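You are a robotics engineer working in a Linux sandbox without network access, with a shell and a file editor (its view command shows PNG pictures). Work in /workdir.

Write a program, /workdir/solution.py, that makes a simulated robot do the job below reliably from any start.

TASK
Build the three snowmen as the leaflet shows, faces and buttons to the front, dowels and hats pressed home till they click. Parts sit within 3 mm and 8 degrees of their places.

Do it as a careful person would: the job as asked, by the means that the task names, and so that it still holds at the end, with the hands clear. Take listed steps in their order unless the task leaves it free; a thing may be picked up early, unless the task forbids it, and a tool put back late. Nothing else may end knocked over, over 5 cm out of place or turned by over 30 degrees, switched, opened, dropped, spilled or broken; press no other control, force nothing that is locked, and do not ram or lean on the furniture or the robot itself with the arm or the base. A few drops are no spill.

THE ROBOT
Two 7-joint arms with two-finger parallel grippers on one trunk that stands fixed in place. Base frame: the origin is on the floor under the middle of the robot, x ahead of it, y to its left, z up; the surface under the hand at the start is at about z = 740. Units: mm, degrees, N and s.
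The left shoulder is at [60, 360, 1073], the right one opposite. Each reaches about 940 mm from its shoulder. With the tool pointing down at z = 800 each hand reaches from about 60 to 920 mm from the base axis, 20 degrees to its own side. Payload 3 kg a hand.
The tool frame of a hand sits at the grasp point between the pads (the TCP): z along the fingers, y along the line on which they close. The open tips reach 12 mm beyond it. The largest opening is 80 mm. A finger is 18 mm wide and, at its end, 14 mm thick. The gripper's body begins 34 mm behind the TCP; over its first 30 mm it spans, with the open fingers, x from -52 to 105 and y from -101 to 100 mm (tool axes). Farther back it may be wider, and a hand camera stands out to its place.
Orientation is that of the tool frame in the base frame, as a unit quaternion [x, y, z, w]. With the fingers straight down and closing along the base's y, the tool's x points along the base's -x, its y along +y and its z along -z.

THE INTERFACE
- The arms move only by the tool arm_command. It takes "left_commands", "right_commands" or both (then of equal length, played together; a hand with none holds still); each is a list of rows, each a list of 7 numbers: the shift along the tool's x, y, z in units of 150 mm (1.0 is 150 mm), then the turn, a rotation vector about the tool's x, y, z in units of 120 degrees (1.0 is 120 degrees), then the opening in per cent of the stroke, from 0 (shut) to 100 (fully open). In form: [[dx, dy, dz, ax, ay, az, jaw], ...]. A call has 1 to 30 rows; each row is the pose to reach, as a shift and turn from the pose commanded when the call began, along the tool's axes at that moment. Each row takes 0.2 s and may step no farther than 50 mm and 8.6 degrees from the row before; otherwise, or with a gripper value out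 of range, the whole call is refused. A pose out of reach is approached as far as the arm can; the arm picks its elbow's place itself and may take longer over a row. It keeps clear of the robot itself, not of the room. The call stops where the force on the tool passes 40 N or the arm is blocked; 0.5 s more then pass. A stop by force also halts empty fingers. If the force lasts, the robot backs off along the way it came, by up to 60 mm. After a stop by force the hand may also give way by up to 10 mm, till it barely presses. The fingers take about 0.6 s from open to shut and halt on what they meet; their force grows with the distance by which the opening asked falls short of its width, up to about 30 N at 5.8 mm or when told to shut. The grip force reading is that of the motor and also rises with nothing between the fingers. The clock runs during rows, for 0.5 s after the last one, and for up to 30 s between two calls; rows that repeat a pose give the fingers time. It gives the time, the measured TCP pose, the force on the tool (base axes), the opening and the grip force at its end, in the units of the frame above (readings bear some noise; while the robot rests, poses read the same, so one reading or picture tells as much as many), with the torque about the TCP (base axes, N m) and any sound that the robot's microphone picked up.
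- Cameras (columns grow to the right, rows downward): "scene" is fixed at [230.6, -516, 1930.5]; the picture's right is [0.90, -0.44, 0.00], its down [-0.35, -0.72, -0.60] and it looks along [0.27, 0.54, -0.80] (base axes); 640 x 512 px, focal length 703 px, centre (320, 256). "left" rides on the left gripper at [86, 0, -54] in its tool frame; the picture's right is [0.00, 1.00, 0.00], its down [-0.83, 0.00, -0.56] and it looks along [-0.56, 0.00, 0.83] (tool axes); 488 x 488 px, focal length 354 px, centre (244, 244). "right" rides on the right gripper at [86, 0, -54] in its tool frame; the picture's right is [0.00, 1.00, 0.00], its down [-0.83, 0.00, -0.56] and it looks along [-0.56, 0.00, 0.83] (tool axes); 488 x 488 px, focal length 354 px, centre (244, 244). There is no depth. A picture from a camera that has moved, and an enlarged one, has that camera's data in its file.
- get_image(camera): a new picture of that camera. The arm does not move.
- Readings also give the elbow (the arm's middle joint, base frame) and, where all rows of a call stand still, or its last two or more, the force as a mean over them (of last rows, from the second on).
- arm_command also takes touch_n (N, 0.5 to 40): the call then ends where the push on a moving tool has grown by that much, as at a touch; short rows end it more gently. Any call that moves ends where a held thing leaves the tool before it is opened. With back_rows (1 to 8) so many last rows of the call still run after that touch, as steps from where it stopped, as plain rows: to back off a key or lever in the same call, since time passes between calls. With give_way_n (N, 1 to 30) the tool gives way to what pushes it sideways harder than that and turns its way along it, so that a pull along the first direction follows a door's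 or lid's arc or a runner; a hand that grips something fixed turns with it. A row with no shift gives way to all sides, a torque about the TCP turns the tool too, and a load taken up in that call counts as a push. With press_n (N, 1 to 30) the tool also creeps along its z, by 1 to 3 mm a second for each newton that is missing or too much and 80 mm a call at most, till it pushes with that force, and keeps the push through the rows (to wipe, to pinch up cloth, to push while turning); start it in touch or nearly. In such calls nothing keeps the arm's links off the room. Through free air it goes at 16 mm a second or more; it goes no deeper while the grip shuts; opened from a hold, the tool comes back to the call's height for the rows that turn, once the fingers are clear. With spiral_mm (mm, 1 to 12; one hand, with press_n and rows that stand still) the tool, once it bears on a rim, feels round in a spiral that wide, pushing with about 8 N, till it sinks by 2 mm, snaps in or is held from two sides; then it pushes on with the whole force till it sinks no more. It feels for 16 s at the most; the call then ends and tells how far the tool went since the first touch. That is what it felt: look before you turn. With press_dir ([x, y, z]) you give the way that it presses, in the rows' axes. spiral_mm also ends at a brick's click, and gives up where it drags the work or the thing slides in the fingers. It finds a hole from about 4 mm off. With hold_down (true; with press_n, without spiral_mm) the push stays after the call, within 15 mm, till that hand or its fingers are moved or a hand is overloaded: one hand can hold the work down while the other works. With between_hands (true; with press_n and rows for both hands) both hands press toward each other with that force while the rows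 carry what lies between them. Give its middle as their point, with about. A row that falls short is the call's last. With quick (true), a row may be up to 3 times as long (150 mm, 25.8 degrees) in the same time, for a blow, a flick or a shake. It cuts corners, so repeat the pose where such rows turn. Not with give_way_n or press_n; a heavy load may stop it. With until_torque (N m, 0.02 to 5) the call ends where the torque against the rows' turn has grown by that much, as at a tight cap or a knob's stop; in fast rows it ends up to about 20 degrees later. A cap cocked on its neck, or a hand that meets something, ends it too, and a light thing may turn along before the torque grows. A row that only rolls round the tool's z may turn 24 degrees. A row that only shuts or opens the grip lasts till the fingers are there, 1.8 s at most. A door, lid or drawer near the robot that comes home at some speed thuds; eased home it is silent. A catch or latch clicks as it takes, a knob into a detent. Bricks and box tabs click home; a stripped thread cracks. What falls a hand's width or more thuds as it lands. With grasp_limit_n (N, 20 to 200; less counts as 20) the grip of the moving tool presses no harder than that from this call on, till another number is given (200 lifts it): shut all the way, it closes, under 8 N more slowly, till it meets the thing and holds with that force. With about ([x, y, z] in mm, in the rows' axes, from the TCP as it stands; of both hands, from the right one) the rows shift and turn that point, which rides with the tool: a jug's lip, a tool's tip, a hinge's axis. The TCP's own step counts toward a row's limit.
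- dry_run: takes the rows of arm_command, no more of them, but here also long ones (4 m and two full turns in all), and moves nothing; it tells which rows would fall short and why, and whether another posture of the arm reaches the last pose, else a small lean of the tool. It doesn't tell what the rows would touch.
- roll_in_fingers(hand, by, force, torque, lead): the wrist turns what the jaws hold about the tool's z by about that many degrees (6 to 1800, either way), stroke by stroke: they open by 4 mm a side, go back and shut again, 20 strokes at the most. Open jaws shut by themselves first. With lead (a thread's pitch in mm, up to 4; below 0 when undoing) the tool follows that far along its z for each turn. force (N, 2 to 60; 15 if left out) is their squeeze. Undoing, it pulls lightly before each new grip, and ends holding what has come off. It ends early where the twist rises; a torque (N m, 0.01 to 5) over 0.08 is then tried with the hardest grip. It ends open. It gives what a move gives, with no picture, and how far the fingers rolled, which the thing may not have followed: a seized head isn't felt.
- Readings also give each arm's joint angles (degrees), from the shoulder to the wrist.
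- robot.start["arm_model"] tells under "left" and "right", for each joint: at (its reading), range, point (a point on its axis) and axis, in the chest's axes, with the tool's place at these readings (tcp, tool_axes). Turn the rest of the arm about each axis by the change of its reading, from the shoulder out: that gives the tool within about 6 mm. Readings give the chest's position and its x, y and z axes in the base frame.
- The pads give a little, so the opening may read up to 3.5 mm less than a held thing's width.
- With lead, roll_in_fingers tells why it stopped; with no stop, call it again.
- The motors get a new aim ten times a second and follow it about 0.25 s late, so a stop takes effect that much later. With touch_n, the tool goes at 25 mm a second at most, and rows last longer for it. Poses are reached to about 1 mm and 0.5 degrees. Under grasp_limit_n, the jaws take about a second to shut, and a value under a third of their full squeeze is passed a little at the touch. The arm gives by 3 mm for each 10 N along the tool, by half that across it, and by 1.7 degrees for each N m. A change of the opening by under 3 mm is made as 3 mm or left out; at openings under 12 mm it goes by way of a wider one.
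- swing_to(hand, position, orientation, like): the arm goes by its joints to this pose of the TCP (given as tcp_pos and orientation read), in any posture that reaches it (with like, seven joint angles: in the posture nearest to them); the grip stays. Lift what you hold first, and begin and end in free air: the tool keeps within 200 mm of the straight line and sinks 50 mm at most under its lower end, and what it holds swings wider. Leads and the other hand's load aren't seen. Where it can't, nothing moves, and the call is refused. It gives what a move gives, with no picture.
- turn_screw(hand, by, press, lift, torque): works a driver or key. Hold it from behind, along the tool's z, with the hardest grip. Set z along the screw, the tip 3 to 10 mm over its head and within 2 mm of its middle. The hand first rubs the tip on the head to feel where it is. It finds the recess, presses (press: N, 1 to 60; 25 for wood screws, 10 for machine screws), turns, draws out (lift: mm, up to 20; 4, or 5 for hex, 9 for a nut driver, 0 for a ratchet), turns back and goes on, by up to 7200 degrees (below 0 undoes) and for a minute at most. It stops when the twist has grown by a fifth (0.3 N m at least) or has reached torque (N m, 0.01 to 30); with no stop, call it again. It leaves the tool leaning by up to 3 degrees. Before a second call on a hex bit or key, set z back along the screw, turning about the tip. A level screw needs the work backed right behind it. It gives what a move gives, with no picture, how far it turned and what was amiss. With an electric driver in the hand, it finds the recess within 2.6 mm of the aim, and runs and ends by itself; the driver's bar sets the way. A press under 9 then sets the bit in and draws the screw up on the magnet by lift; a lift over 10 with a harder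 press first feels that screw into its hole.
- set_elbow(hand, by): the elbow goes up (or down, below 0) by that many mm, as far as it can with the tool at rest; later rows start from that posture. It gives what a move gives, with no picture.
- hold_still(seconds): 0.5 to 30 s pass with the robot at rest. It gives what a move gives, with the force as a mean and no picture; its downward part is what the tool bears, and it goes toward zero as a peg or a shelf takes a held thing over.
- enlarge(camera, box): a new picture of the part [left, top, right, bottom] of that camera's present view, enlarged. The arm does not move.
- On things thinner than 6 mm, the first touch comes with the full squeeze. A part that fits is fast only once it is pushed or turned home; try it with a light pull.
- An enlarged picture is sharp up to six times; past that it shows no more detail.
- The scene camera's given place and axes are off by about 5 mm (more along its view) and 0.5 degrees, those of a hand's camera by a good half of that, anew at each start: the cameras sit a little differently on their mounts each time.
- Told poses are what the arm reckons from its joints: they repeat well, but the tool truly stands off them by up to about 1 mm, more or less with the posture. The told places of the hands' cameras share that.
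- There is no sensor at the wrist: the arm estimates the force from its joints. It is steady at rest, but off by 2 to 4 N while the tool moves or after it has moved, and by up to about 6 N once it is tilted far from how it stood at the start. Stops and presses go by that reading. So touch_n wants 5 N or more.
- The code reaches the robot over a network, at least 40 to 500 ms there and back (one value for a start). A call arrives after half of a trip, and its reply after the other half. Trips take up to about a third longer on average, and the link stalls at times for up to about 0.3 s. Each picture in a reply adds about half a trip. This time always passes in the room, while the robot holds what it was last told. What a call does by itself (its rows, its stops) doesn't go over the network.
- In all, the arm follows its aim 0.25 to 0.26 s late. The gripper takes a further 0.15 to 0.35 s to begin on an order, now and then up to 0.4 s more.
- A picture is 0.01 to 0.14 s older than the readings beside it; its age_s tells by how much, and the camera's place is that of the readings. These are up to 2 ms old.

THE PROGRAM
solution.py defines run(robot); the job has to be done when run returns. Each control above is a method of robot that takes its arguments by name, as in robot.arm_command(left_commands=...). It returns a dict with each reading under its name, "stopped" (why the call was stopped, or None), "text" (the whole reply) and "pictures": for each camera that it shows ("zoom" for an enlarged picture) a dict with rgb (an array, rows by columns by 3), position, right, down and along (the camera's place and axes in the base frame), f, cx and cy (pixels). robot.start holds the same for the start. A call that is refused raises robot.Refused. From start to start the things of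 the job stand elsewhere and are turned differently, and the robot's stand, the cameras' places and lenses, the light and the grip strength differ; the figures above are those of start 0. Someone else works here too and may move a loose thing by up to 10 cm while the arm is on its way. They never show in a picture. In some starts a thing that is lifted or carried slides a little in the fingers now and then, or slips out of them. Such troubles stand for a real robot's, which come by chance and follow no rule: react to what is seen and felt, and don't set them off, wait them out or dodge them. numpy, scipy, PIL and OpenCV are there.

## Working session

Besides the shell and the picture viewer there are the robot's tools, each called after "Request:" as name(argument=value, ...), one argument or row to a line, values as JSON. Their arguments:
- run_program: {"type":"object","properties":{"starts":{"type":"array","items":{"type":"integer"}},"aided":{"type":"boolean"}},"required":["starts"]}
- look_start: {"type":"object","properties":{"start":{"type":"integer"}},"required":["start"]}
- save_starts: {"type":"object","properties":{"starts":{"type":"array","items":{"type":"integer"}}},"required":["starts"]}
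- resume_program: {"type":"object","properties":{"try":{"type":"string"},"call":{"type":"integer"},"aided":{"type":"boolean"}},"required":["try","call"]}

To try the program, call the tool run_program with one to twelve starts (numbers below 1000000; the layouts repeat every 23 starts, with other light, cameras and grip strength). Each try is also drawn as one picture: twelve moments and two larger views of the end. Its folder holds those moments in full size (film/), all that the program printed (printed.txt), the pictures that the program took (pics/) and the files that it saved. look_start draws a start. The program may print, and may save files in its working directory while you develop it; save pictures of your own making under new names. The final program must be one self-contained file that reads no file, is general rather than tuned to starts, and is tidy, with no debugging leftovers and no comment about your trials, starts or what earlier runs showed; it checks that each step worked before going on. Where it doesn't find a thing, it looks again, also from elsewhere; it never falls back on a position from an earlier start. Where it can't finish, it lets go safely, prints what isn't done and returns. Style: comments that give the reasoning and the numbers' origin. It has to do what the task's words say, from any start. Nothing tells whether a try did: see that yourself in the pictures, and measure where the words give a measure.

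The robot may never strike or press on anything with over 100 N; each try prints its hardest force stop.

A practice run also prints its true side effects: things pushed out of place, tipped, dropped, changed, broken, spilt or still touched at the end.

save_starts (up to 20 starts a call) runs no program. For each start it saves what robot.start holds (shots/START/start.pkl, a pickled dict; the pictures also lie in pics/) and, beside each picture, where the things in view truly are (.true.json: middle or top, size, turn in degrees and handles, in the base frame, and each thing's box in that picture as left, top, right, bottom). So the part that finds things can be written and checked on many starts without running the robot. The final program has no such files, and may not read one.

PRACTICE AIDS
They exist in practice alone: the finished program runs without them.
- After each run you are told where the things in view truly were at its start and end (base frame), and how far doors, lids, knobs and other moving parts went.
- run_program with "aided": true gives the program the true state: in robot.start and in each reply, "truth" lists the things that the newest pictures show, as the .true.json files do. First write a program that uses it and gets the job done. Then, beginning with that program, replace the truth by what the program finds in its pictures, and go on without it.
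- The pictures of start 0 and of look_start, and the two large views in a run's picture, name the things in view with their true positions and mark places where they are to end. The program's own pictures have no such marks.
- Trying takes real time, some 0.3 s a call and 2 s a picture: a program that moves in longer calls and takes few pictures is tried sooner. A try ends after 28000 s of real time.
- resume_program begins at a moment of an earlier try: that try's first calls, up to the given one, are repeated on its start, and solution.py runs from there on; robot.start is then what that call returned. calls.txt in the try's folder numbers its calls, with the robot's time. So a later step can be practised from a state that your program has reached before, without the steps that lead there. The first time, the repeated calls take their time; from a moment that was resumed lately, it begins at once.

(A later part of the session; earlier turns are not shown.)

```bash
cd /workdir && cat src/00_head.py src/b_parts.py src/d_vision.py
```

```text
"""Builds the three bead snowmen of the leaflet.

Order (the leaflet's): dowels, balls, bellies, scarves, heads, hats, each colour on its own socket.
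Every part is found in the hand cameras' pictures, taken with a grasp that a collision model shows
to be free both where the part lies and where it goes, measured again in the fingers, set in place
and checked. A part that lies the wrong way for that is first set down better on a free spot.
Units: mm, degrees, N.
"""
from collections import namedtuple
from contextlib import suppress
from copy import copy
from itertools import product

import cv2
import numpy as np
from scipy.optimize import least_squares
from scipy.sparse.csgraph import dijkstra
from scipy.spatial import ConvexHull
from scipy.spatial.distance import cdist
from scipy.spatial.transform import Rotation
from scipy.special import expit

X, Y, Z = np.eye(3)


# ---------------------------------------------------------------- geometry



# ---------------------------------------------------------------- the kit

COLOURS = ('red', 'green', 'blue')
BEADS = ('ball', 'belly', 'head')
STEPS = ('dowel', 'ball', 'belly', 'scarf', 'head', 'hat')

# Sizes of the kit's parts, measured in enlarged pictures.
SOCKET_ALONG = {'red': 86.5, 'green': -3.5, 'blue': -86.5}     # from the middle of the base, to its left
SOCKET_RING, SOCKET_DEPTH = 12.0, 15.0                         # radius of the painted ring; depth of the hole
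DOWEL_LENGTH = {'red': 155.0, 'green': 137.0, 'blue': 120.0}
DOWEL_RADIUS, DOWEL_PAINT = 4.0, 32.0
BEAD_DIAMETER = {'red': (55, 45, 36), 'green': (47, 38, 31), 'blue': (39, 32, 27)}
BEAD_FLAT, BEAD_MOUTH = 0.89, 6.15                             # height over diameter; radius of the countersink
SCARF_RADIUS, SCARF_HEIGHT = {'red': 18.0, 'green': 15.8, 'blue': 14.0}, 8.0
HAT_SIZE = {'red': (19.3, 12.0, 26.0), 'green': (17.6, 10.9, 23.5), 'blue': (15.9, 9.7, 21.0)}  # brim, crown, height
HAT_BRIM = 3.0


def circle(radius, count):
    return radius * direction(np.arange(count) * 360 / count, 0)


def dome(count):
    """Directions spread evenly over the upper half of a sphere, along a spiral of golden angles."""
    return direction(137.508 * np.arange(count), np.degrees(np.arcsin(np.arange(count) / count)))


def direction(azimuth, elevation):
    a, e = np.radians(azimuth), np.radians(elevation)
    return np.stack(np.broadcast_arrays(np.cos(e) * np.cos(a), np.cos(e) * np.sin(a), np.sin(e)), axis=-1)


class Piece:
    """A convex solid of revolution of one material, from its profile of (height, radius) pairs."""

    def __init__(self, material, profile):
        self.material, self.profile = material, profile
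        self.span = profile[0][0], profile[-1][0]
        self.points = np.vstack([circle(r, 40) + h * Z for h, r in profile])

    def raised(self, by):
        return Piece(self.material, [(h + by, r) for h, r in self.profile])


def disc(material, radius):
    return [Piece(material, [(0, radius), (0.01, radius)])]


class Shape:
    """One part of the kit. Its frame has z up along the hole and, for beads, x out of the face.

    pieces: what it looks like; balls: spheres (x, y, z, radius) that stand for it in collision tests;
    low, high: its ends along z; grips: (height, width) where the fingers can close on it;
    rests: the tilts at which it lies still on a table; marks: (material, place) of a bead's spots.
    """

    def __init__(self, kind, colour):
        self.kind, self.colour, self.name = kind, colour, f'{colour} {kind}'
        self.is_bead, self.clicks, self.is_soft = kind in BEADS, kind in ('dowel', 'hat'), kind == 'scarf'
        {'dowel': self.dowel, 'scarf': self.scarf, 'hat': self.hat}.get(kind, self.bead)()
        self.painted = [piece for piece in self.pieces if piece.material]
        self.points = np.vstack([piece.points for piece in self.pieces])
        self.low, self.high = self.points[:, 2].min(), self.points[:, 2].max()
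        self.balls = np.array(self.balls, float)
        self.radius = self.points[:, 0].max()

    def stand(self, R):
        """Height of the origin over the surface that the part lies on, when turned so."""
        return -(R[..., 2, :] @ self.points.T).min(axis=-1)

    def dowel(self):
        """The origin is the middle of the painted tip."""
        r, top = DOWEL_RADIUS, DOWEL_PAINT / 2
        foot = top - DOWEL_LENGTH[self.colour]
        self.pieces = [Piece(None, [(foot, r - 1.2), (foot + 1.5, r), (-top, r)]),
                       Piece(self.colour, [(-top, r), (top - 2.5, r), (top, r - 1.8)])]
        self.balls = [(0, 0, h, r + 0.3) for h in np.linspace(foot + r + 0.3, top - r, 26)]
        self.grips, self.rests = [(height, 2 * r) for height in (0, -20, -50, -80)], [90]

    def scarf(self):
        r, h = SCARF_RADIUS[self.colour], SCARF_HEIGHT / 2
        self.pieces = [Piece(self.colour, [(-h, r - 1.8), (1.8 - h, r), (h - 1.8, r), (h, r - 1.8)])]
        self.balls = [(*point, h) for point in circle(r - h, 12)]
        self.grips, self.rests = [(0, 2 * r)], [0]

    def hat(self):
        """The origin is the middle of the crown's black upper part."""
        brim, crown, height = HAT_SIZE[self.colour]
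        band = HAT_BRIM + 0.35 * (height - HAT_BRIM)
        low = -(band + height) / 2
        self.pieces = [Piece('hat', [(low, brim), (low + HAT_BRIM, brim)]),
                       Piece(self.colour, [(low + HAT_BRIM, crown), (low + band, crown)]),
                       Piece('hat', [(low + band, crown - 0.3), (low + height - 0.8, crown + 0.2),
                                     (low + height, crown - 0.6)])]
        self.balls = [(0, 0, low + height / 2, min(crown, height / 2))]
        self.balls += [(*point + (low + 1.5) * Z, 1.5) for point in circle(brim - 1.5, 28)]
        self.balls += [(*point + (low + height - 4) * Z, 4) for point in circle(crown - 3.7, 8)]
        self.grips = [(0, 2 * crown), (low + HAT_BRIM / 2, 2 * brim)]
        self.rests = [0, 90 + np.degrees(np.arctan2(brim - crown, height - HAT_BRIM)), 180]

    def bead(self):
        """A sphere about the origin, cut flat at both ends. Its side is faceted, so it also rests aslant."""
        r = BEAD_DIAMETER[self.colour][BEADS.index(self.kind)] / 2
        angles = np.linspace(-1, 1, 17) * np.arcsin(BEAD_FLAT)
        self.pieces = [Piece('white', list(zip(r * np.sin(angles), r * np.cos(angles))))]
        self.balls = [(0, 0, 0, r)]
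        self.grips, self.rests = [(0, 2 * r)], [0, 42, 67, 90, 113, 138, 180]
        spots = {'ball': [(0, 9)], 'belly': [(0, 36), (0, 9), (0, -17)], 'head': [(-45, -2), (45, -2)]}[self.kind]
        self.marks = [(self.colour, (r + 1.2) * direction(*spot)) for spot in spots]
        if self.kind == 'head':
            self.marks += [('black', (r + 1) * direction(side, 19.3)) for side in (-22, 22)]
            self.marks += [('orange', (r + 4.2) * direction(0, -2))]
            self.balls += [(r + 2, 0, 0, 3), (r + 6, 0, 0, 2), (r + 10, 0, 0, 1.5)]


SHAPES = {(kind, colour): Shape(kind, colour) for kind in STEPS for colour in COLOURS}
BEAD_SHAPES = [shape for shape in SHAPES.values() if shape.is_bead]


# ---------------------------------------------------------------- pictures

# Tones as (log red/green, log blue/green), which shade changes little; lit and shaded samples of each.
TONES = {
    'white': [(0.04, -0.06), (0.09, -0.16), (-0.07, -0.06)],
    'wood': [(0.18, -0.36), (0.25, -0.50), (0.33, -0.66), (0.37, -0.43), (0.47, -0.55), (0.30, -0.30)],
    'mat': [(-0.41, -0.22), (-0.48, -0.02), (-0.27, -0.16)],
    'red': [(0.55, -0.04), (0.75, -0.05), (0.95, -0.15), (0.72, -0.22)],
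    'green': [(-0.28, -0.43), (-0.22, -0.65), (-0.40, -0.55), (-0.17, -0.36)],
    'blue': [(-0.30, 0.35), (-0.16, 0.20), (-0.45, 0.50)],
    'orange': [(0.60, -0.72), (0.75, -0.70), (0.72, -0.95)],
}
NEUTRAL = np.full(3, 200.0)         # a white part in full light
BOARD_TINT = (1.21, 1.0, 0.70)      # the work board's colour beside that of a white part


def sample(image, uv):
    """The image's values at pixel positions (..., 2), interpolated."""
    flat = np.ascontiguousarray(uv.reshape(-1, uv.shape[-2], 2), np.float32)
    values = cv2.remap(image, flat, None, cv2.INTER_LINEAR, borderMode=cv2.BORDER_REPLICATE)
    return values.reshape(uv.shape[:-1] + image.shape[2:])


class View:
    """A picture, its camera, and what each pixel seems to be made of."""

    def __init__(self, picture, mount=np.zeros(6), white=NEUTRAL):
        self.f = picture['f']
        self.centre = np.array([picture['cx'], picture['cy']]) - 0.5
        self.told = np.array(picture['position']), Rotation.from_matrix(
            np.column_stack([picture['right'], picture['down'], picture['along']])).as_matrix()
        self.remount(mount)
        self.rgb = cv2.GaussianBlur(picture['rgb'].astype(np.float32), (0, 0), 0.9) * np.float32(NEUTRAL / white)
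        self.size = np.array(self.rgb.shape[1::-1])
        self.robot = np.zeros(self.rgb.shape[:2], np.uint8)      # pixels that the robot hides
        self.hide(np.zeros((0, 4)))
        log = np.log(self.rgb + 2)
        a, b = log[..., 0] - log[..., 1], log[..., 2] - log[..., 1]
        apart = {name: np.min([(a - ta) ** 2 + (b - tb) ** 2 for ta, tb in tones], axis=0)
                 for name, tones in TONES.items()}
        nearest = np.min(list(apart.values()), axis=0)
        like = {name: np.exp((nearest - d) / 0.02) for name, d in apart.items()}
        total = sum(like.values())
        self.share = {name: value / total for name, value in like.items()}
        # Black parts read 25 to 60 where the white fingers read 200; shaded beads and wood are brighter.
        self.light = log.max(axis=2)
        dark = expit((np.log(62) - self.light) / 0.13)
        self.share['black'] = dark * (1 - sum(self.share[name] for name in COLOURS))
        self.share['white'] *= 1 - dark
        # A hat is grey: the dark base and the shadows have over 16 more red than blue, and the mat over 9
        # more green than red. Where it is quite grey, as on its lit top, it reads up to 100.
        red, green, blue = np.moveaxis(self.rgb, 2, 0)
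        grey = expit((14 - np.abs(red - blue - 2)) / 2) * expit((9 - green + red) / 1.5)
        limit = np.clip(65 * np.exp(3 * (0.15 - a + b)), 60, 100)
        self.share['hat'] = grey * expit((np.log(limit) - self.light) / 0.13)

    def remount(self, mount):
        """Applies the mount's error: a shift (mm) and a turn (degrees) in the camera's own axes."""
        position, axes = self.told
        self.eye = position + axes @ mount[:3]
        self.axes = axes @ Rotation.from_rotvec(mount[3:], degrees=True).as_matrix()

    def project(self, points):
        local = (points - self.eye) @ self.axes
        return self.centre + self.f * local[..., :2] / np.maximum(local[..., 2:], 1)

    def ray(self, uv):
        uv = (np.asarray(uv, float) - self.centre) / self.f
        return unit(np.concatenate([uv, np.ones_like(uv[..., :1])], axis=-1) @ self.axes.T)

    def at_height(self, uv, z):
        ray = self.ray(uv)
        return self.eye + ray * (z - self.eye[2]) / np.minimum(ray[..., 2:], -1e-3)

    def pixel(self, point):
        """Size of a pixel (mm) at that point."""
        return (point - self.eye) @ self.axes[:, 2] / self.f

    def discs(self, image, balls, values):
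        """Fills the outlines of spheres, the nearer ones last."""
        local = (balls[:, :3] - self.eye) @ self.axes
        distance = np.linalg.norm(local, axis=1)
        for i in np.argsort(-distance):
            if local[i, 2] > max(balls[i, 3], 0.3 * distance[i]):
                radius = self.f * balls[i, 3] * distance[i] / local[i, 2] ** 2
                middle = np.rint(self.project(balls[i, :3])).astype(int).tolist()
                cv2.circle(image, middle, int(radius + 1), float(values[i]), -1)

    def hide(self, balls):
        """From now on, what lies behind these spheres counts as hidden."""
        self.front = np.full(self.robot.shape, np.inf, np.float32)
        self.discs(self.front, balls, np.linalg.norm(balls[:, :3] - self.eye, axis=1) - 0.7 * balls[:, 3])
        self.front[self.robot > 0] = 0

    def shows(self, points):
        """Which points fall in the picture and aren't hidden."""
        uv = np.rint(self.project(points)).astype(int)
        inside = ((uv >= 1) & (uv < self.size - 1)).all(axis=-1)
        uv = np.clip(uv, 0, self.size - 1)
        return inside & (self.front[uv[..., 1], uv[..., 0]] > np.linalg.norm(points - self.eye, axis=-1))

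    def blobs(self, material, within=True):
        """The patches of a material, each as an array of its pixels' positions."""
        count, labels, stats, _ = cv2.connectedComponentsWithStats(
            ((self.share[material] > 0.5) & (self.robot == 0) & within).astype(np.uint8))
        return [np.argwhere(labels[top:top + rows, left:left + columns] == label)[:, ::-1] + (left, top)
                for label, (left, top, columns, rows, area) in enumerate(stats) if label and area >= 6]

    def paint(self, image, points, value):
        """Fills the convex outline of the points; returns the indices of its corners."""
        uv = np.clip(self.project(points), -5000, 5000).astype(np.float32)
        corners = cv2.convexHull(uv, returnPoints=False)[:, 0]
        cv2.fillConvexPoly(image, np.rint(uv[corners] * 8).astype(np.int32), value, shift=3)
        return corners

    def draw(self, pieces, p, R):
        """The pieces from far to near, a picture of their numbers (from 1), and their outlines in space."""
        eye = R[:, 2] @ (self.eye - p)
        pieces = sorted(pieces, key=lambda piece: -abs(eye - np.clip(eye, *piece.span)))
        labels, loops = np.zeros_like(self.robot), []
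        for label, piece in enumerate(pieces, 1):
            points = p + piece.points @ R.T
            corners = self.paint(labels, points, label)
            loops.append(points[np.append(corners, corners[0])])
        return pieces, labels, loops

    def match(self, pieces, p, R):
        """How much of the part is in sight, and how much of that has the part's colours (0 to 1 each)."""
        pieces, labels, _ = self.draw(pieces, p, R)
        shown, shares = [], []
        for label, piece in enumerate(pieces, 1):
            if piece.material:
                points = p + piece.points @ R.T
                shown.append(self.shows(points).mean())
                share = self.share[piece.material][
                    (labels == label) & (self.front > np.linalg.norm(points.mean(axis=0) - self.eye))]
                # The root of the area gives a small piece, such as a hat's band, its say.
                shares.append((share.sum() / max(len(share), 1), np.sqrt(len(share)) + 1e-6))
        return np.mean(shown), np.average([share for share, _ in shares], weights=[size for _, size in shares])

    def cover(self, pieces, p, R):
        """By how many square mm the part's colours outweigh all others inside its outline."""
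        pieces, labels, _ = self.draw(pieces, p, R)
        labels *= self.front > np.linalg.norm(p - self.eye)
        return self.pixel(p) ** 2 * sum((2 * self.share[piece.material][labels == label] - 1).sum()
                                        for label, piece in enumerate(pieces, 1))

    def outline(self, pieces, p, R, count=64):
        """Per piece: its material, points on its visible outline, and their outward normals across the view."""
        pieces, labels, loops = self.draw(pieces, p, R)
        materials = np.array(['nothing'] + [str(piece.material) for piece in pieces])
        step = max(0.6, 1.5 * self.pixel(p))
        for label, (piece, loop) in enumerate(zip(pieces, loops), 1):
            run = np.append(0, np.cumsum(np.linalg.norm(np.diff(self.project(loop), axis=0), axis=1)))
            at = (np.arange(count)[:, None] + [0.5, 0.3, 0.7]) * run[-1] / count
            points, before, after = np.stack([np.interp(at.T, run, column) for column in loop.T], axis=-1)
            normals = unit(np.cross(after - before, points - self.eye))
            normals *= np.sign(np.sum(normals * (points - loop.mean(axis=0))))
            sides = points + np.array([-step, step])[:, None, None] * normals
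            uv = np.clip(np.rint(self.project(sides)).astype(int), 0, self.size - 1)
            inner, outer = labels[uv[..., 1], uv[..., 0]]
            keep = self.shows(sides).all(axis=0) & (inner == label) & (materials[outer] != materials[label])
            if keep.any():
                yield piece.material, points[keep], normals[keep]

    def edges(self, material, points, normals, reach):
        """How far along each normal the picture's edge lies, and how clear it is (0 to 1).

        An edge counts where the material ends; bare wood on wood has only its step in brightness.
        """
        pixel = self.pixel(points.mean(axis=0))
        reach = max(reach, 2.5 * pixel)
        step = max(0.7 * pixel, reach / 16)
        n = int(np.ceil(reach / step))
        offsets = np.arange(-n - 3, n + 4) * step
        uv = self.project(points[:, None] + offsets[:, None] * normals[:, None])
        rgb = sample(self.rgb, uv)
        slope = np.linalg.norm(rgb[:, 2:] - rgb[:, :-2], axis=2)
        if material is None:
            wide = np.linalg.norm(rgb[:, 5:-1] - rgb[:, 1:-5], axis=2) / (rgb[:, 3:-3].mean(axis=2) + 20)
            clear = np.clip(wide / 0.2, 0, 1)
        else:
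            share = sample(self.share[material], uv)
            clear = np.clip((share[:, :-6] - share[:, 6:]) / 0.5, 0, 1)
        score = clear * np.sqrt(slope[:, 2:-2]) * np.exp(-0.7 * (offsets[3:-3] / reach) ** 2)
        best, rows = score.argmax(axis=1), np.arange(len(points))
        near = slope[rows[:, None], best[:, None] + np.arange(5)]
        near = (near - near.min(axis=1, keepdims=True)) ** 2 + 1e-6
        return offsets[best + 3] + step * (near @ np.arange(-2, 3)) / near.sum(axis=1), clear[rows, best]


Fit = namedtuple('Fit', 'p R support swell')


def fit(pieces, p, R, views, reach=4.0, slack=(50, 50, 50), slack_axes=np.eye(3), tilt_slack=0.01,
        pivot=0.0, swell_slack=0.2):
    """Moves a part from pose (p, R) till its outline lies on the pictures' edges.

    The slacks tell how far the start is to be trusted: the place of the point `pivot` mm up its axis
    (mm along slack_axes), its tilt (degrees) and its size (mm). Returns the pose, the share of the
    outline that the pictures bear out, and by how much the outline is wider than the part's.
    """
    anchor, axis0, swell, support = p + pivot * R[:, 2], R[:, 2], 0.0, 0.0
    for reach in reach * np.array([1, 0.7, 0.45, 0.3, 0.2]):
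        rows, wanted, weights, good = [], [], [], []
        for view in views:
            tolerance = max(0.4, view.pixel(p))
            for material, points, normals in view.outline(pieces, p, R):
                offsets, clear = view.edges(material, points + swell * normals, normals, max(reach, 1.0))
                rows.append(np.column_stack([normals, np.radians(np.cross(points - p, normals)), 1 + 0 * clear]))
                wanted.append(offsets)
                weights.append(clear ** 2 * (0.4 / tolerance) ** 2)
                good.append(clear * (np.abs(offsets) < 1.5 * tolerance))
        if sum(map(len, rows)) < 12:
            return Fit(p, R, 0.0, 0.0)
        rows, wanted, weights = np.vstack(rows), np.concatenate(wanted), np.concatenate(weights)
        support = np.concatenate(good).mean()
        # The trust in the start, as further equations in the shift, the turn and the swell.
        prior = np.zeros((8, 7))
        prior[:3, :6] = slack_axes.T @ np.hstack([np.eye(3), np.radians(np.cross(np.eye(3), pivot * R[:, 2]).T)])
        prior[3:7, 3:], prior[7, 3:6] = np.eye(4), R[:, 2]
        pull = np.r_[(anchor - p - pivot * R[:, 2]) @ slack_axes, np.degrees(np.cross(R[:, 2], axis0)), -swell, 0]
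        trust = 1 / np.r_[slack, [tilt_slack] * 3, swell_slack, 0.1]
        prior, pull, change = prior * trust[:, None], pull * trust, np.zeros(7)
        for scale in np.maximum(np.array([1, 0.5, 0.25, 0.25]) * reach, 0.7):
            # Errors along an outline are alike, so a point counts as one of 0.7 mm, not of 0.1 mm.
            w = weights / (1 + ((wanted - rows @ change) / scale) ** 2) ** 2 / 0.7 ** 2
            change = np.linalg.solve(rows.T @ (w[:, None] * rows) + prior.T @ prior,
                                     rows.T @ (w * wanted) + prior.T @ pull)
        p, swell = p + change[:3], swell + change[6]
        R = Rotation.from_rotvec(change[3:6], degrees=True).as_matrix() @ R
    return Fit(p, R, support, swell)
```

```bash
cd /workdir && cat tmp/lib.py exp/dev.py tmp/dv.sh; ls runs | tail -30
```

```text
import pickle,json,sys,time,glob
for _f in sorted(glob.glob('/workdir/src/*.py')): exec(compile(open(_f).read(),_f,'exec'))
from PIL import Image
np.set_printoptions(suppress=True,precision=2,linewidth=200)
def overlay(view,items,rgb=None):
    im=np.clip(view.rgb if rgb is None else rgb,0,255).astype(np.uint8).copy()
    for pieces,p,R in items:
        for m,P,N in view.outline(pieces,p,R):
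            for u in view.project(P): cv2.circle(im,tuple(np.rint(u*8).astype(int)),7,(255,0,255),-1,cv2.LINE_AA,3)
    return im
def montage(ims,n,path='/workdir/tmp/g.png',size=None):
    if size: ims=[cv2.resize(i,(size,size),interpolation=cv2.INTER_AREA) for i in ims]
    ims=list(ims)+[ims[0]*0]*(-len(ims)%n)
    Image.fromarray(np.vstack([np.hstack(ims[i:i+n]) for i in range(0,len(ims),n)])).save(path)
def truth(s):
    T={}
    for c in ['scene','left','right']:
        for t in json.load(open(f'/workdir/shots/{s}/pics/000_{c}.true.json'))['things']: T[t['name']]=t
    return T
def start(s): return pickle.load(open(f'/workdir/shots/{s}/start.pkl','rb'))
def logview(l,mount=np.zeros(6),white=np.full(3,185.)):
    h=l['cam'];r=l['read'];p=np.array(r[h+'_tcp_pos']);R=Rotation.from_quat(r[h+'_orientation']).as_matrix()
    v=View(dict(l,position=p+R@CAMERA_PLACE),mount,white)
    for box in fingers(r[h+'_grip_width']):
        v.paint(v.robot,p+(box.middle+(box.grid()-box.middle)*(1+1.2/box.half))@R.T,1)
    v.hide(np.zeros((0,4)));v.tool=p,R
    return v
exec(open('/workdir/tmp/rp.py').read())
import re
class Run:
    """Views of a logged run, with the mounts that it had found."""
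    def __init__(s,run):
        s.d,s.S,s.L=load(run);s.start=s.S;s.bench=b=Bench();s.arms={h:Arm(s,h,b) for h in('left','right')}
        s.arms['left'].other,s.arms['right'].other=s.arms['right'],s.arms['left']
        for h,l in zip(('left','right'),[l for l in open(s.d+'/dev.txt') if ' calibrate [' in l]):
            m=re.search(r'calibrate (\[.*?\]) \[(.*?)\] (\S+)',l);s.arms[h].mount=np.array(eval(m[1]));b.origin=np.array(m[2].split(),float);b.axes=turn(Z,float(m[3]))
        for h,a in s.arms.items():
            rgb=s.S['pictures'][h]['rgb'];w=np.median(np.hstack([rgb[405:425,2:12],rgb[405:425,476:486]]).reshape(-1,3),axis=0);a.old_white=w*np.sqrt(200/w[1])
            calls=[i for i,(n,k,x) in enumerate(s.L,1) if n in('get_image','enlarge') and k['camera']==h][:4]
            if calls: a.white=white_in([s.view(i) for i in calls],b)
    def view(s,i):
        r=next((r for n,k,r in s.L[:i][::-1] if not isinstance(r,str) and 'left_tcp_pos' in r),s.S)
        for a in s.arms.values(): a.read(r)
        s.arm=s.arms[s.L[i-1][1]['camera']]
        return s.arm.seen(pic(s.d,s.L,i))
    def truth(s,i):
        T={}
        for n,k,r in s.L[:i]:
            if not isinstance(r,str):
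                for t in r.get('truth') or []: T[t['name']]=t
        return T
def restore(run,i):
    """Bench things as at the last observe at or before call i."""
    snap=pickle.load(open(run.d+'/snap.pkl','rb'));k=max(j for j in snap if j<=i);run.bench.things=[]
    for kind,col,p,R,named,oriented,built,pixel,ex in snap[k]:
        t=Thing(SHAPES[kind,col],p,R);t.named,t.oriented,t.built,t.pixel,t.examined=named,oriented,built,pixel,ex;run.bench.things.append(t)
    return k

# ---- development wrapper
import pickle, traceback, time
np.set_printoptions(suppress=True,precision=1,linewidth=200)
LOG=[];LIMIT=[2200,14]
class Spy:
    def __init__(s,r): s.r=r; s.start=r.start; s.Refused=r.Refused; s.t=0; s.truth={}; s.note(r.start)
    def note(s,r):
        for t in r.get('truth') or []: s.truth[t['name']]=t
    def __getattr__(s,n):
        def f(**k):
            if s.t>LIMIT[0] or sum('TROUBLE' in l for l in DEV)>LIMIT[1]: raise RuntimeError('dev limit')
            try: r=getattr(s.r,n)(**k)
            except s.Refused as e:
                LOG.append((n,k,str(e))); note('   call',len(LOG),'REFUSED',e); raise
            s.t=r.get('t',s.t); s.note(r)
            LOG.append((n,k,dict(r,pictures={c:{a:b for a,b in p.items() if a!='rgb'} for c,p in (r.get('pictures') or {}).items()})))
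            ex=[l for l in r['text'].split('\n') if l.startswith('heard')]
            if r.get('stopped') or ex: note('   call',len(LOG),n,'stopped:',(r.get('stopped') or '')[:60],ex)
            return r
        return f
DEV=[]
def note(*a):
    s=' '.join(str(x) for x in a); DEV.append(s)
def wrap(cls,name,after=None):
    old=getattr(cls,name)
    def new(self,*a,**k):
        n0=len(LOG)
        try: r=old(self,*a,**k)
        except Trouble as e:
            note(f'[{n0}-{len(LOG)}] t{self.robot.t:.0f}',name,'TROUBLE',e); raise
        note(f'[{n0}-{len(LOG)}] t{self.robot.t:.0f}',name,after(self,r,*a,**k) if after else ''); return r
    setattr(cls,name,new)
def lean(R): return [int(round(x)) for x in(np.degrees(np.arctan2(R[1,0],R[0,0])),np.degrees(np.arctan2(R[2,0],-R[2,2])),90-angle(R[2],Y))]
def desc(j,t):
    s=f"{t.shape.name}{'' if t.named else '?'}{'' if t.oriented else '~'} {t.p} tilt {angle(t.R[:,2],Z):.1f} yaw {(np.degrees(np.arctan2(t.R[1,0],t.R[0,0]))+270)%360-180:.1f}"
    for n,x in j.robot.truth.items():
        w=n.split()
        if w[0]==t.shape.colour and t.shape.kind in w: s+=f" | T {x['centre']} {x['tilt']} {x['yaw']}"
    return s
wrap(Job,'calibrate',lambda j,r,a:f'{a.mount.round(2).tolist()} {j.bench.origin} {j.bench.axes[1,0]*57.3:.2f} white {a.white}')
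wrap(Job,'survey',lambda j,r,*a:'; '.join(f"{t.shape.name}{j.bench.local(t.p).round().astype(int).tolist()}" for t in j.bench.things if not t.built))
wrap(Job,'examine',lambda j,r,t:desc(j,t)+('' if t in j.bench.things else ' removed'))
wrap(Job,'grasp',lambda j,r,a,t,p:f'{t.shape.name} {a.side} {p.destination.__name__} cost {p.cost:.0f} {lean(p.pick.R)} hold {a.hold[0]} w {a.width}/{p.width}')
wrap(Job,'gauge_hold',lambda j,r,a,*x,**k:f'hold {a.hold[0]} axis {a.hold[1][:,2].round(3).tolist()} w {a.width} tool {lean(a.R)}')
wrap(Job,'sight_guide',lambda j,r,a,p:f'{r[0]} {r[1].round(3).tolist()}')
wrap(Job,'set_down',lambda j,r,a,g:'')
wrap(Job,'release',lambda j,r,*a:desc(j,r))
wrap(Job,'enter');wrap(Job,'lift');wrap(Job,'settle')
wrap(Job,'inspect',lambda j,r,t,a:desc(j,t)+f' high {t.p[2]-j.bench.seat(t.shape)[0][2]:.1f} {r}')
wrap(Job,'approach',lambda j,r,*a:f'cost {r.cost:.1f}')
wrap(Job,'lean_of',lambda j,r,t,a:desc(j,t)+f' lean {r:.1f}')
wrap(Job,'build',lambda j,r,s:f'{s.name} {r}')
SNAP={}
_observe=observe
def observe(bench,view,held=None):
    SNAP[len(LOG)]=[(t.shape.kind,t.shape.colour,t.p.copy(),t.R.copy(),t.named,t.oriented,t.built,t.pixel,t.examined) for t in bench.things]
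    _observe(bench,view,held)
_run=run
def run(robot):
    try: _run(Spy(robot))
    except Exception: print(traceback.format_exc()[-300:])
    finally:
        pickle.dump((dict(robot.start,pictures={c:{a:b for a,b in p.items() if a!='rgb'} for c,p in robot.start['pictures'].items()}),LOG),open('log.pkl','wb')); pickle.dump(SNAP,open('snap.pkl','wb')); open('dev.txt','w').write('\n'.join(DEV)+'\n')
#!/bin/bash
# dv.sh run pattern-from [n]
grep -v survey /workdir/runs/$1/dev.txt | awk -v p="$2" 'f||$0~p{f=1;print}' | grep -v "lift $\|approach cost\| enter $\|set_down $\|survey\|clicked False" | sed 's/arm_command stopped: stopped in//; s/the force on the tool change.\?//; s/  */ /g' | cut -c1-175 | head -${3:-60}
016_start51
016_start55
016_start56
016_start64
016_start65
016_start66
017_start46
017_start48
017_start49
017_start50
017_start51
017_start53
017_start55
017_start56
017_start60
017_start64
017_start65
017_start66
018_start69
018_start70
018_start71
018_start72
018_start73
018_start74
018_start75
018_start76
018_start77
018_start78
018_start79
018_start80
```

```bash
cd /workdir && for r in runs/018_*; do echo $r; grep -v survey $r/dev.txt | awk '/grasp .* dowel/{f=1} f&&/gauge_hold|grasp|TROUBLE/{print} /settle/{f=0}' | sed 's/  */ /g' | cut -c1-150 | head -24; done | head -170
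```

```text
runs/018_start69
[36-41] t60 grasp red dowel right on_its_seat cost 3 [85, 30, 0] hold [-0.5 0. 2.9] w 7.2/8.0
[45-45] t64 gauge_hold hold [-0.3 -0.3 3.1] axis [0.494, 0.007, -0.87] w 7.2 tool [120, 30, 0]
[47-47] t66 gauge_hold hold [-0.3 -0.3 3.1] axis [0.495, 0.002, -0.869] w 7.2 tool [120, 29, 0]
[54-60] t90 grasp green dowel right on_its_seat cost 2 [124, 6, -1] hold [0.2 0. 2.9] w 7.2/8.0
[64-64] t94 gauge_hold hold [0.1 0.1 2.8] axis [0.09, 0.001, -0.996] w 7.2 tool [150, 6, 0]
[66-66] t96 gauge_hold hold [0.1 0.1 2.8] axis [0.09, 0.002, -0.996] w 7.2 tool [150, 5, 0]
[73-78] t119 grasp blue dowel right on_its_seat cost 1 [120, 7, 0] hold [-0.3 0. 2.7] w 7.3/8.0
[81-81] t122 gauge_hold hold [-0.4 0. 2.6] axis [0.096, -0.001, -0.995] w 7.3 tool [150, 6, 0]
[83-83] t123 gauge_hold hold [-0.4 0. 2.6] axis [0.107, 0.001, -0.994] w 7.3 tool [150, 6, 0]
runs/018_start70
[39-44] t54 grasp red dowel right on_its_seat cost 4 [88, 36, 0] hold [-0.5 0. 2.7] w 6.9/8.0
[49-49] t60 gauge_hold hold [-0.5 -0.2 2.9] axis [0.583, 0.006, -0.812] w 6.9 tool [90, 36, 0]
[51-51] t61 gauge_hold hold [-0.5 -0.2 2.9] axis [0.584, 0.005, -0.812] w 6.9 tool [90, 36, 0]
[58-63] t84 grasp green dowel right on_its_seat cost 3 [97, 12, 0] hold [-0.3 0. 2.8] w 7.3/8.0
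[67-67] t87 gauge_hold hold [-0.3 -0.1 2.9] axis [0.204, -0.005, -0.979] w 7.3 tool [120, 12, 0]
[69-69] t88 gauge_hold hold [-0.3 -0.1 2.9] axis [0.204, 0.001, -0.979] w 7.3 tool [120, 12, 0]
[76-81] t108 grasp blue dowel right on_its_seat cost 1 [113, 6, 0] hold [0.1 0. 3.2] w 7.3/8.0
[84-84] t111 gauge_hold hold [ 0.1 -0.2 3.1] axis [0.071, -0.001, -0.998] w 7.3 tool [150, 6, 0]
[86-86] t112 gauge_hold hold [ 0.1 -0.2 3.1] axis [0.089, -0.003, -0.996] w 7.3 tool [150, 4, 0]
runs/018_start71
[36-41] t58 grasp red dowel right on_its_seat cost 3 [76, 30, 0] hold [0.1 0. 3.2] w 7.2/8.0
[45-45] t62 gauge_hold hold [-0.2 0.1 2.8] axis [0.5, 0.007, -0.866] w 7.2 tool [120, 30, 0]
[47-47] t63 gauge_hold hold [-0.2 0.2 2.8] axis [0.509, 0.005, -0.861] w 7.2 tool [120, 30, 0]
[54-60] t87 grasp green dowel right on_its_seat cost 2 [126, 6, 0] hold [-0.6 0. 3.3] w 7.2/8.0
[64-64] t91 gauge_hold hold [-0.9 0.3 2.9] axis [0.092, 0.003, -0.996] w 7.2 tool [150, 6, 0]
[66-66] t92 gauge_hold hold [-0.9 0.3 2.9] axis [0.093, -0.001, -0.996] w 7.2 tool [150, 5, 0]
[73-78] t114 grasp blue dowel right on_its_seat cost 1 [126, 6, 0] hold [-0.1 0. 2.6] w 7.2/8.0
[81-81] t117 gauge_hold hold [-0.3 0.4 2.2] axis [0.066, 0.005, -0.998] w 7.2 tool [150, 6, 0]
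[83-83] t118 gauge_hold hold [-0.3 0.4 2.2] axis [0.072, 0.006, -0.997] w 7.2 tool [150, 4, 0]
runs/018_start72
[38-43] t67 grasp red dowel right on_its_seat cost 2 [95, 18, 0] hold [-0.3 0. 3.4] w 7.2/8.0
[47-47] t72 gauge_hold hold [-0.3 -0.6 3.6] axis [0.304, -0.002, -0.953] w 7.2 tool [120, 18, 0]
[49-49] t74 gauge_hold hold [-0.3 -0.6 3.6] axis [0.303, -0.002, -0.953] w 7.2 tool [120, 18, 0]
[56-62] t100 grasp green dowel right on_its_seat cost 2 [94, 6, 0] hold [0.4 0. 3.2] w 7.2/8.0
[66-66] t106 gauge_hold hold [ 0.4 -0.1 2.7] axis [0.178, 0.005, -0.984] w 7.2 tool [135, 6, 0]
[68-68] t107 gauge_hold hold [ 0.4 -0.2 2.7] axis [0.106, 0.002, -0.994] w 7.2 tool [135, 10, 0]
[75-80] t131 grasp blue dowel right on_its_seat cost 1 [101, 6, 0] hold [0.3 0. 3.3] w 7.2/8.0
[83-83] t133 gauge_hold hold [ 0.1 -0.3 3. ] axis [0.069, -0.0, -0.998] w 7.2 tool [135, 6, 0]
[85-85] t135 gauge_hold hold [ 0.1 -0.4 3. ] axis [0.082, 0.001, -0.997] w 7.2 tool [135, 4, 0]
runs/018_start73
[38-43] t62 grasp red dowel right on_its_seat cost 3 [102, 30, 0] hold [0. 0. 3.6] w 7.3/8.0
[47-47] t66 gauge_hold hold [-0. -1. 3.8] axis [0.499, -0.0, -0.867] w 7.3 tool [105, 30, 0]
[49-49] t68 gauge_hold hold [-0. -1.1 3.8] axis [0.499, -0.004, -0.867] w 7.3 tool [105, 30, 0]
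[56-61] t92 grasp green dowel right on_its_seat cost 2 [108, 12, 0] hold [0.4 0. 3.1] w 7.3/8.0
[64-64] t94 gauge_hold hold [ 0.1 -1. 2.9] axis [0.202, 0.003, -0.979] w 7.3 tool [135, 12, 0]
[66-66] t96 gauge_hold hold [ 0.1 -1. 2.9] axis [0.201, -0.01, -0.98] w 7.3 tool [135, 12, 0]
[73-78] t119 grasp blue dowel right on_its_seat cost 1 [120, 0, 1] hold [0.3 0. 3.2] w 7.6/8.0
[81-81] t123 gauge_hold hold [-0.4 -1.1 2.4] axis [-0.027, -0.008, -1.0] w 7.6 tool [120, 0, 0]
[83-83] t125 gauge_hold hold [-0.4 -1.2 2.4] axis [-0.026, -0.001, -1.0] w 7.6 tool [120, -2, 0]
runs/018_start74
[38-43] t70 grasp red dowel right on_its_seat cost 4 [91, 42, 0] hold [0.2 0. 3.1] w 7.0/8.0
[47-47] t75 gauge_hold hold [-0.1 -0.1 2.9] axis [0.673, 0.005, -0.739] w 7.0 tool [105, 42, 0]
[49-49] t77 gauge_hold hold [-0.1 -0.1 2.8] axis [0.675, 0.008, -0.737] w 7.0 tool [105, 42, 0]
[59-64] t109 grasp green dowel right on_its_seat cost 1 [134, 0, 0] hold [-0.8 0. 3.7] w 7.6/8.0
[64-65] t110 lift TROUBLE it did not come up with the hand
[77-83] t145 grasp green dowel right on_its_seat cost 2 [84, 16, -1] hold [0. 0. 3.5] w 7.6/8.0
[87-87] t149 gauge_hold hold [ 0.4 -0. 1.7] axis [0.416, 0.002, -0.909] w 7.6 tool [120, 18, 0]
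[89-89] t151 gauge_hold hold [ 0.4 -0.1 1.7] axis [0.324, 0.003, -0.946] w 7.6 tool [121, 25, 0]
[95-95] t160 gauge_hold hold [-0.3 0.2 1.6] axis [0.455, 0.004, -0.89] w 7.6 tool [120, 19, 0]
[97-97] t162 gauge_hold hold [-0.3 0.1 1.6] axis [0.335, 0.001, -0.942] w 7.6 tool [121, 27, 0]
[103-103] t170 gauge_hold hold [ 1.1 -0.3 0.5] axis [0.491, -0.0, -0.871] w 7.6 tool [121, 20, 0]
[105-105] t172 gauge_hold hold [ 1.1 -0.3 0.5] axis [0.353, -0.003, -0.936] w 7.6 tool [121, 29, 0]
[84-109] t180 enter TROUBLE it does not go in
[110-110] t182 approach TROUBLE it cannot be put there as it is held
[110-110] t182 set_down TROUBLE it cannot be put there as it is held
[119-124] t210 grasp green dowel right on_its_seat cost 2 [92, 6, -2] hold [0. 0. 3.3] w 7.3/8.0
[128-128] t214 gauge_hold hold [-0.2 -0.1 3.1] axis [0.218, 0.012, -0.976] w 7.3 tool [135, 12, 0]
[130-130] t216 gauge_hold hold [-0.2 -0.1 3.1] axis [0.161, 0.003, -0.987] w 7.3 tool [135, 13, 1]
[137-142] t242 grasp blue dowel right on_its_seat cost 1 [130, 11, 0] hold [0.1 0. 3.3] w 7.3/8.0
[145-145] t245 gauge_hold hold [ 0.1 -0.3 3.3] axis [0.178, 0.003, -0.984] w 7.3 tool [165, 12, 0]
[147-147] t246 gauge_hold hold [ 0.1 -0.3 3.3] axis [0.177, 0.003, -0.984] w 7.3 tool [165, 10, 0]
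runs/018_start75
[38-43] t64 grasp red dowel right on_its_seat cost 7 [94, 30, 0] hold [-0. 0. 2.9] w 7.4/8.0
[54-54] t81 gauge_hold hold [ 0. -0.1 3.1] axis [0.499, 0.001, -0.867] w 7.4 tool [29, 30, 0]
[56-56] t82 gauge_hold hold [ 0. -0.2 3.1] axis [0.5, 0.007, -0.866] w 7.4 tool [30, 30, 0]
[63-68] t105 grasp green dowel right on_its_seat cost 2 [-41, 12, 0] hold [0.1 0. 2.9] w 7.4/8.0
[72-72] t110 gauge_hold hold [-0.2 -0.8 2.6] axis [0.21, -0.001, -0.978] w 7.4 tool [15, 12, 0]
[74-74] t112 gauge_hold hold [-0.2 -0.8 2.6] axis [0.208, -0.003, -0.978] w 7.4 tool [15, 12, 0]
[81-86] t135 grasp blue dowel right on_its_seat cost 1 [-22, 6, 0] hold [-0.1 0. 2.9] w 7.4/8.0
[89-89] t138 gauge_hold hold [-0.3 -0.7 2.7] axis [0.077, 0.0, -0.997] w 7.4 tool [15, 6, 0]
[91-91] t139 gauge_hold hold [-0.3 -0.7 2.7] axis [0.089, -0.003, -0.996] w 7.4 tool [15, 4, 0]
runs/018_start76
[43-48] t75 grasp red dowel right on_its_seat cost 7 [98, 30, 1] hold [-0. 0. 3.] w 7.5/8.0
[59-59] t92 gauge_hold hold [ 0. -0.3 3.1] axis [0.495, 0.006, -0.869] w 7.5 tool [30, 30, 0]
[61-61] t94 gauge_hold hold [ 0. -0.3 3.1] axis [0.494, 0.007, -0.869] w 7.5 tool [30, 30, 0]
[68-73] t120 grasp green dowel right on_its_seat cost 2 [-33, 12, 0] hold [-0.2 0. 2.8] w 7.5/8.0
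[77-77] t125 gauge_hold hold [-0.5 -0.1 2.4] axis [0.198, 0.001, -0.98] w 7.5 tool [15, 12, 0]
[79-79] t127 gauge_hold hold [-0.5 -0.1 2.4] axis [0.21, -0.0, -0.978] w 7.5 tool [15, 12, 0]
[86-91] t152 grasp blue dowel right on_its_seat cost 1 [-23, 6, 0] hold [-0.1 0. 3.2] w 7.5/8.0
[94-94] t156 gauge_hold hold [-0.5 -0.3 2.4] axis [0.083, -0.002, -0.997] w 7.5 tool [-30, 6, 0]
[96-96] t159 gauge_hold hold [-0.5 -0.3 2.4] axis [0.095, -0.002, -0.995] w 7.5 tool [-30, 5, 0]
runs/018_start77
[40-45] t59 grasp red dowel right on_its_seat cost 2 [174, 6, 0] hold [-0. 0. 3.3] w 7.3/8.0
[49-49] t63 gauge_hold hold [-0. 0.5 3.3] axis [0.075, 0.002, -0.997] w 7.0 tool [150, 6, 0]
[51-51] t64 gauge_hold hold [-0. 0.5 3.3] axis [0.072, 0.003, -0.997] w 7.0 tool [150, 4, 0]
[59-65] t88 grasp green dowel right on_its_seat cost 2 [138, 6, 0] hold [-0.2 0. 3. ] w 7.3/8.0
[69-69] t92 gauge_hold hold [-0.4 0.5 2.8] axis [0.083, 0.002, -0.997] w 7.3 tool [165, 6, 0]
[71-71] t93 gauge_hold hold [-0.4 0.5 2.8] axis [0.088, 0.003, -0.996] w 7.3 tool [165, 5, 0]
[78-83] t114 grasp blue dowel right on_its_seat cost 1 [153, 6, 0] hold [0.3 0. 3.1] w 7.3/8.0
[86-86] t118 gauge_hold hold [0.1 0.3 2.8] axis [0.059, 0.002, -0.998] w 7.3 tool [165, 6, 0]
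[88-88] t120 gauge_hold hold [0.1 0.3 2.7] axis [0.085, 0.002, -0.996] w 7.3 tool [165, 3, 0]
runs/018_start78
[38-43] t74 grasp red dowel right on_its_seat cost 3 [97, 30, -1] hold [-0.5 0. 3.4] w 7.4/8.0
[47-47] t79 gauge_hold hold [-0.5 -0.1 3.4] axis [0.501, 0.007, -0.866] w 7.4 tool [105, 30, 0]
[49-49] t81 gauge_hold hold [-0.5 -0.1 3.4] axis [0.501, 0.011, -0.865] w 7.4 tool [105, 30, 1]
[56-61] t108 grasp green dowel right on_its_seat cost 2 [109, 7, 0] hold [0.3 0. 2.1] w 7.4/8.0
[64-64] t111 gauge_hold hold [0.3 0.2 2.3] axis [0.089, 0.01, -0.996] w 7.4 tool [135, 6, 0]
[66-66] t113 gauge_hold hold [0.3 0.2 2.3] axis [0.092, 0.008, -0.996] w 7.4 tool [135, 5, 1]
[73-78] t139 grasp blue dowel right on_its_seat cost 1 [109, 0, 0] hold [-0.2 0. 2.8] w 7.4/8.0
[81-81] t142 gauge_hold hold [-0.8 0.4 1.8] axis [-0.035, -0.01, -0.999] w 7.4 tool [120, 0, 0]
[83-83] t144 gauge_hold hold [-0.8 0.3 1.8] axis [-0.034, 0.009, -0.999] w 7.4 tool [120, -2, 0]
runs/018_start79
runs/018_start80
[38-43] t60 grasp red dowel right on_its_seat cost 2 [178, 6, 0] hold [-0.1 0. 3. ] w 7.2/8.0
[47-47] t64 gauge_hold hold [-0.2 0.3 3. ] axis [0.086, 0.003, -0.996] w 7.2 tool [150, 6, 0]
[49-49] t66 gauge_hold hold [-0.2 0.3 3. ] axis [0.096, 0.002, -0.995] w 7.2 tool [150, 5, 0]
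[56-61] t88 grasp green dowel right on_its_seat cost 2 [148, 6, 0] hold [-0.1 0. 3.2] w 7.5/8.0
[65-65] t92 gauge_hold hold [-0.4 0.5 2.9] axis [0.094, 0.003, -0.996] w 7.5 tool [165, 6, 0]
[67-67] t93 gauge_hold hold [-0.4 0.5 2.9] axis [0.099, 0.001, -0.995] w 7.5 tool [165, 5, 0]
[74-79] t116 grasp blue dowel right on_its_seat cost 1 [160, 6, 0] hold [0.3 0. 2.8] w 7.2/8.0
[82-82] t118 gauge_hold hold [0. 0.4 2.4] axis [0.084, -0.002, -0.996] w 7.2 tool [165, 6, 0]
[84-84] t120 gauge_hold hold [0. 0.4 2.4] axis [0.082, -0.001, -0.997] w 7.2 tool [165, 5, 0]
```

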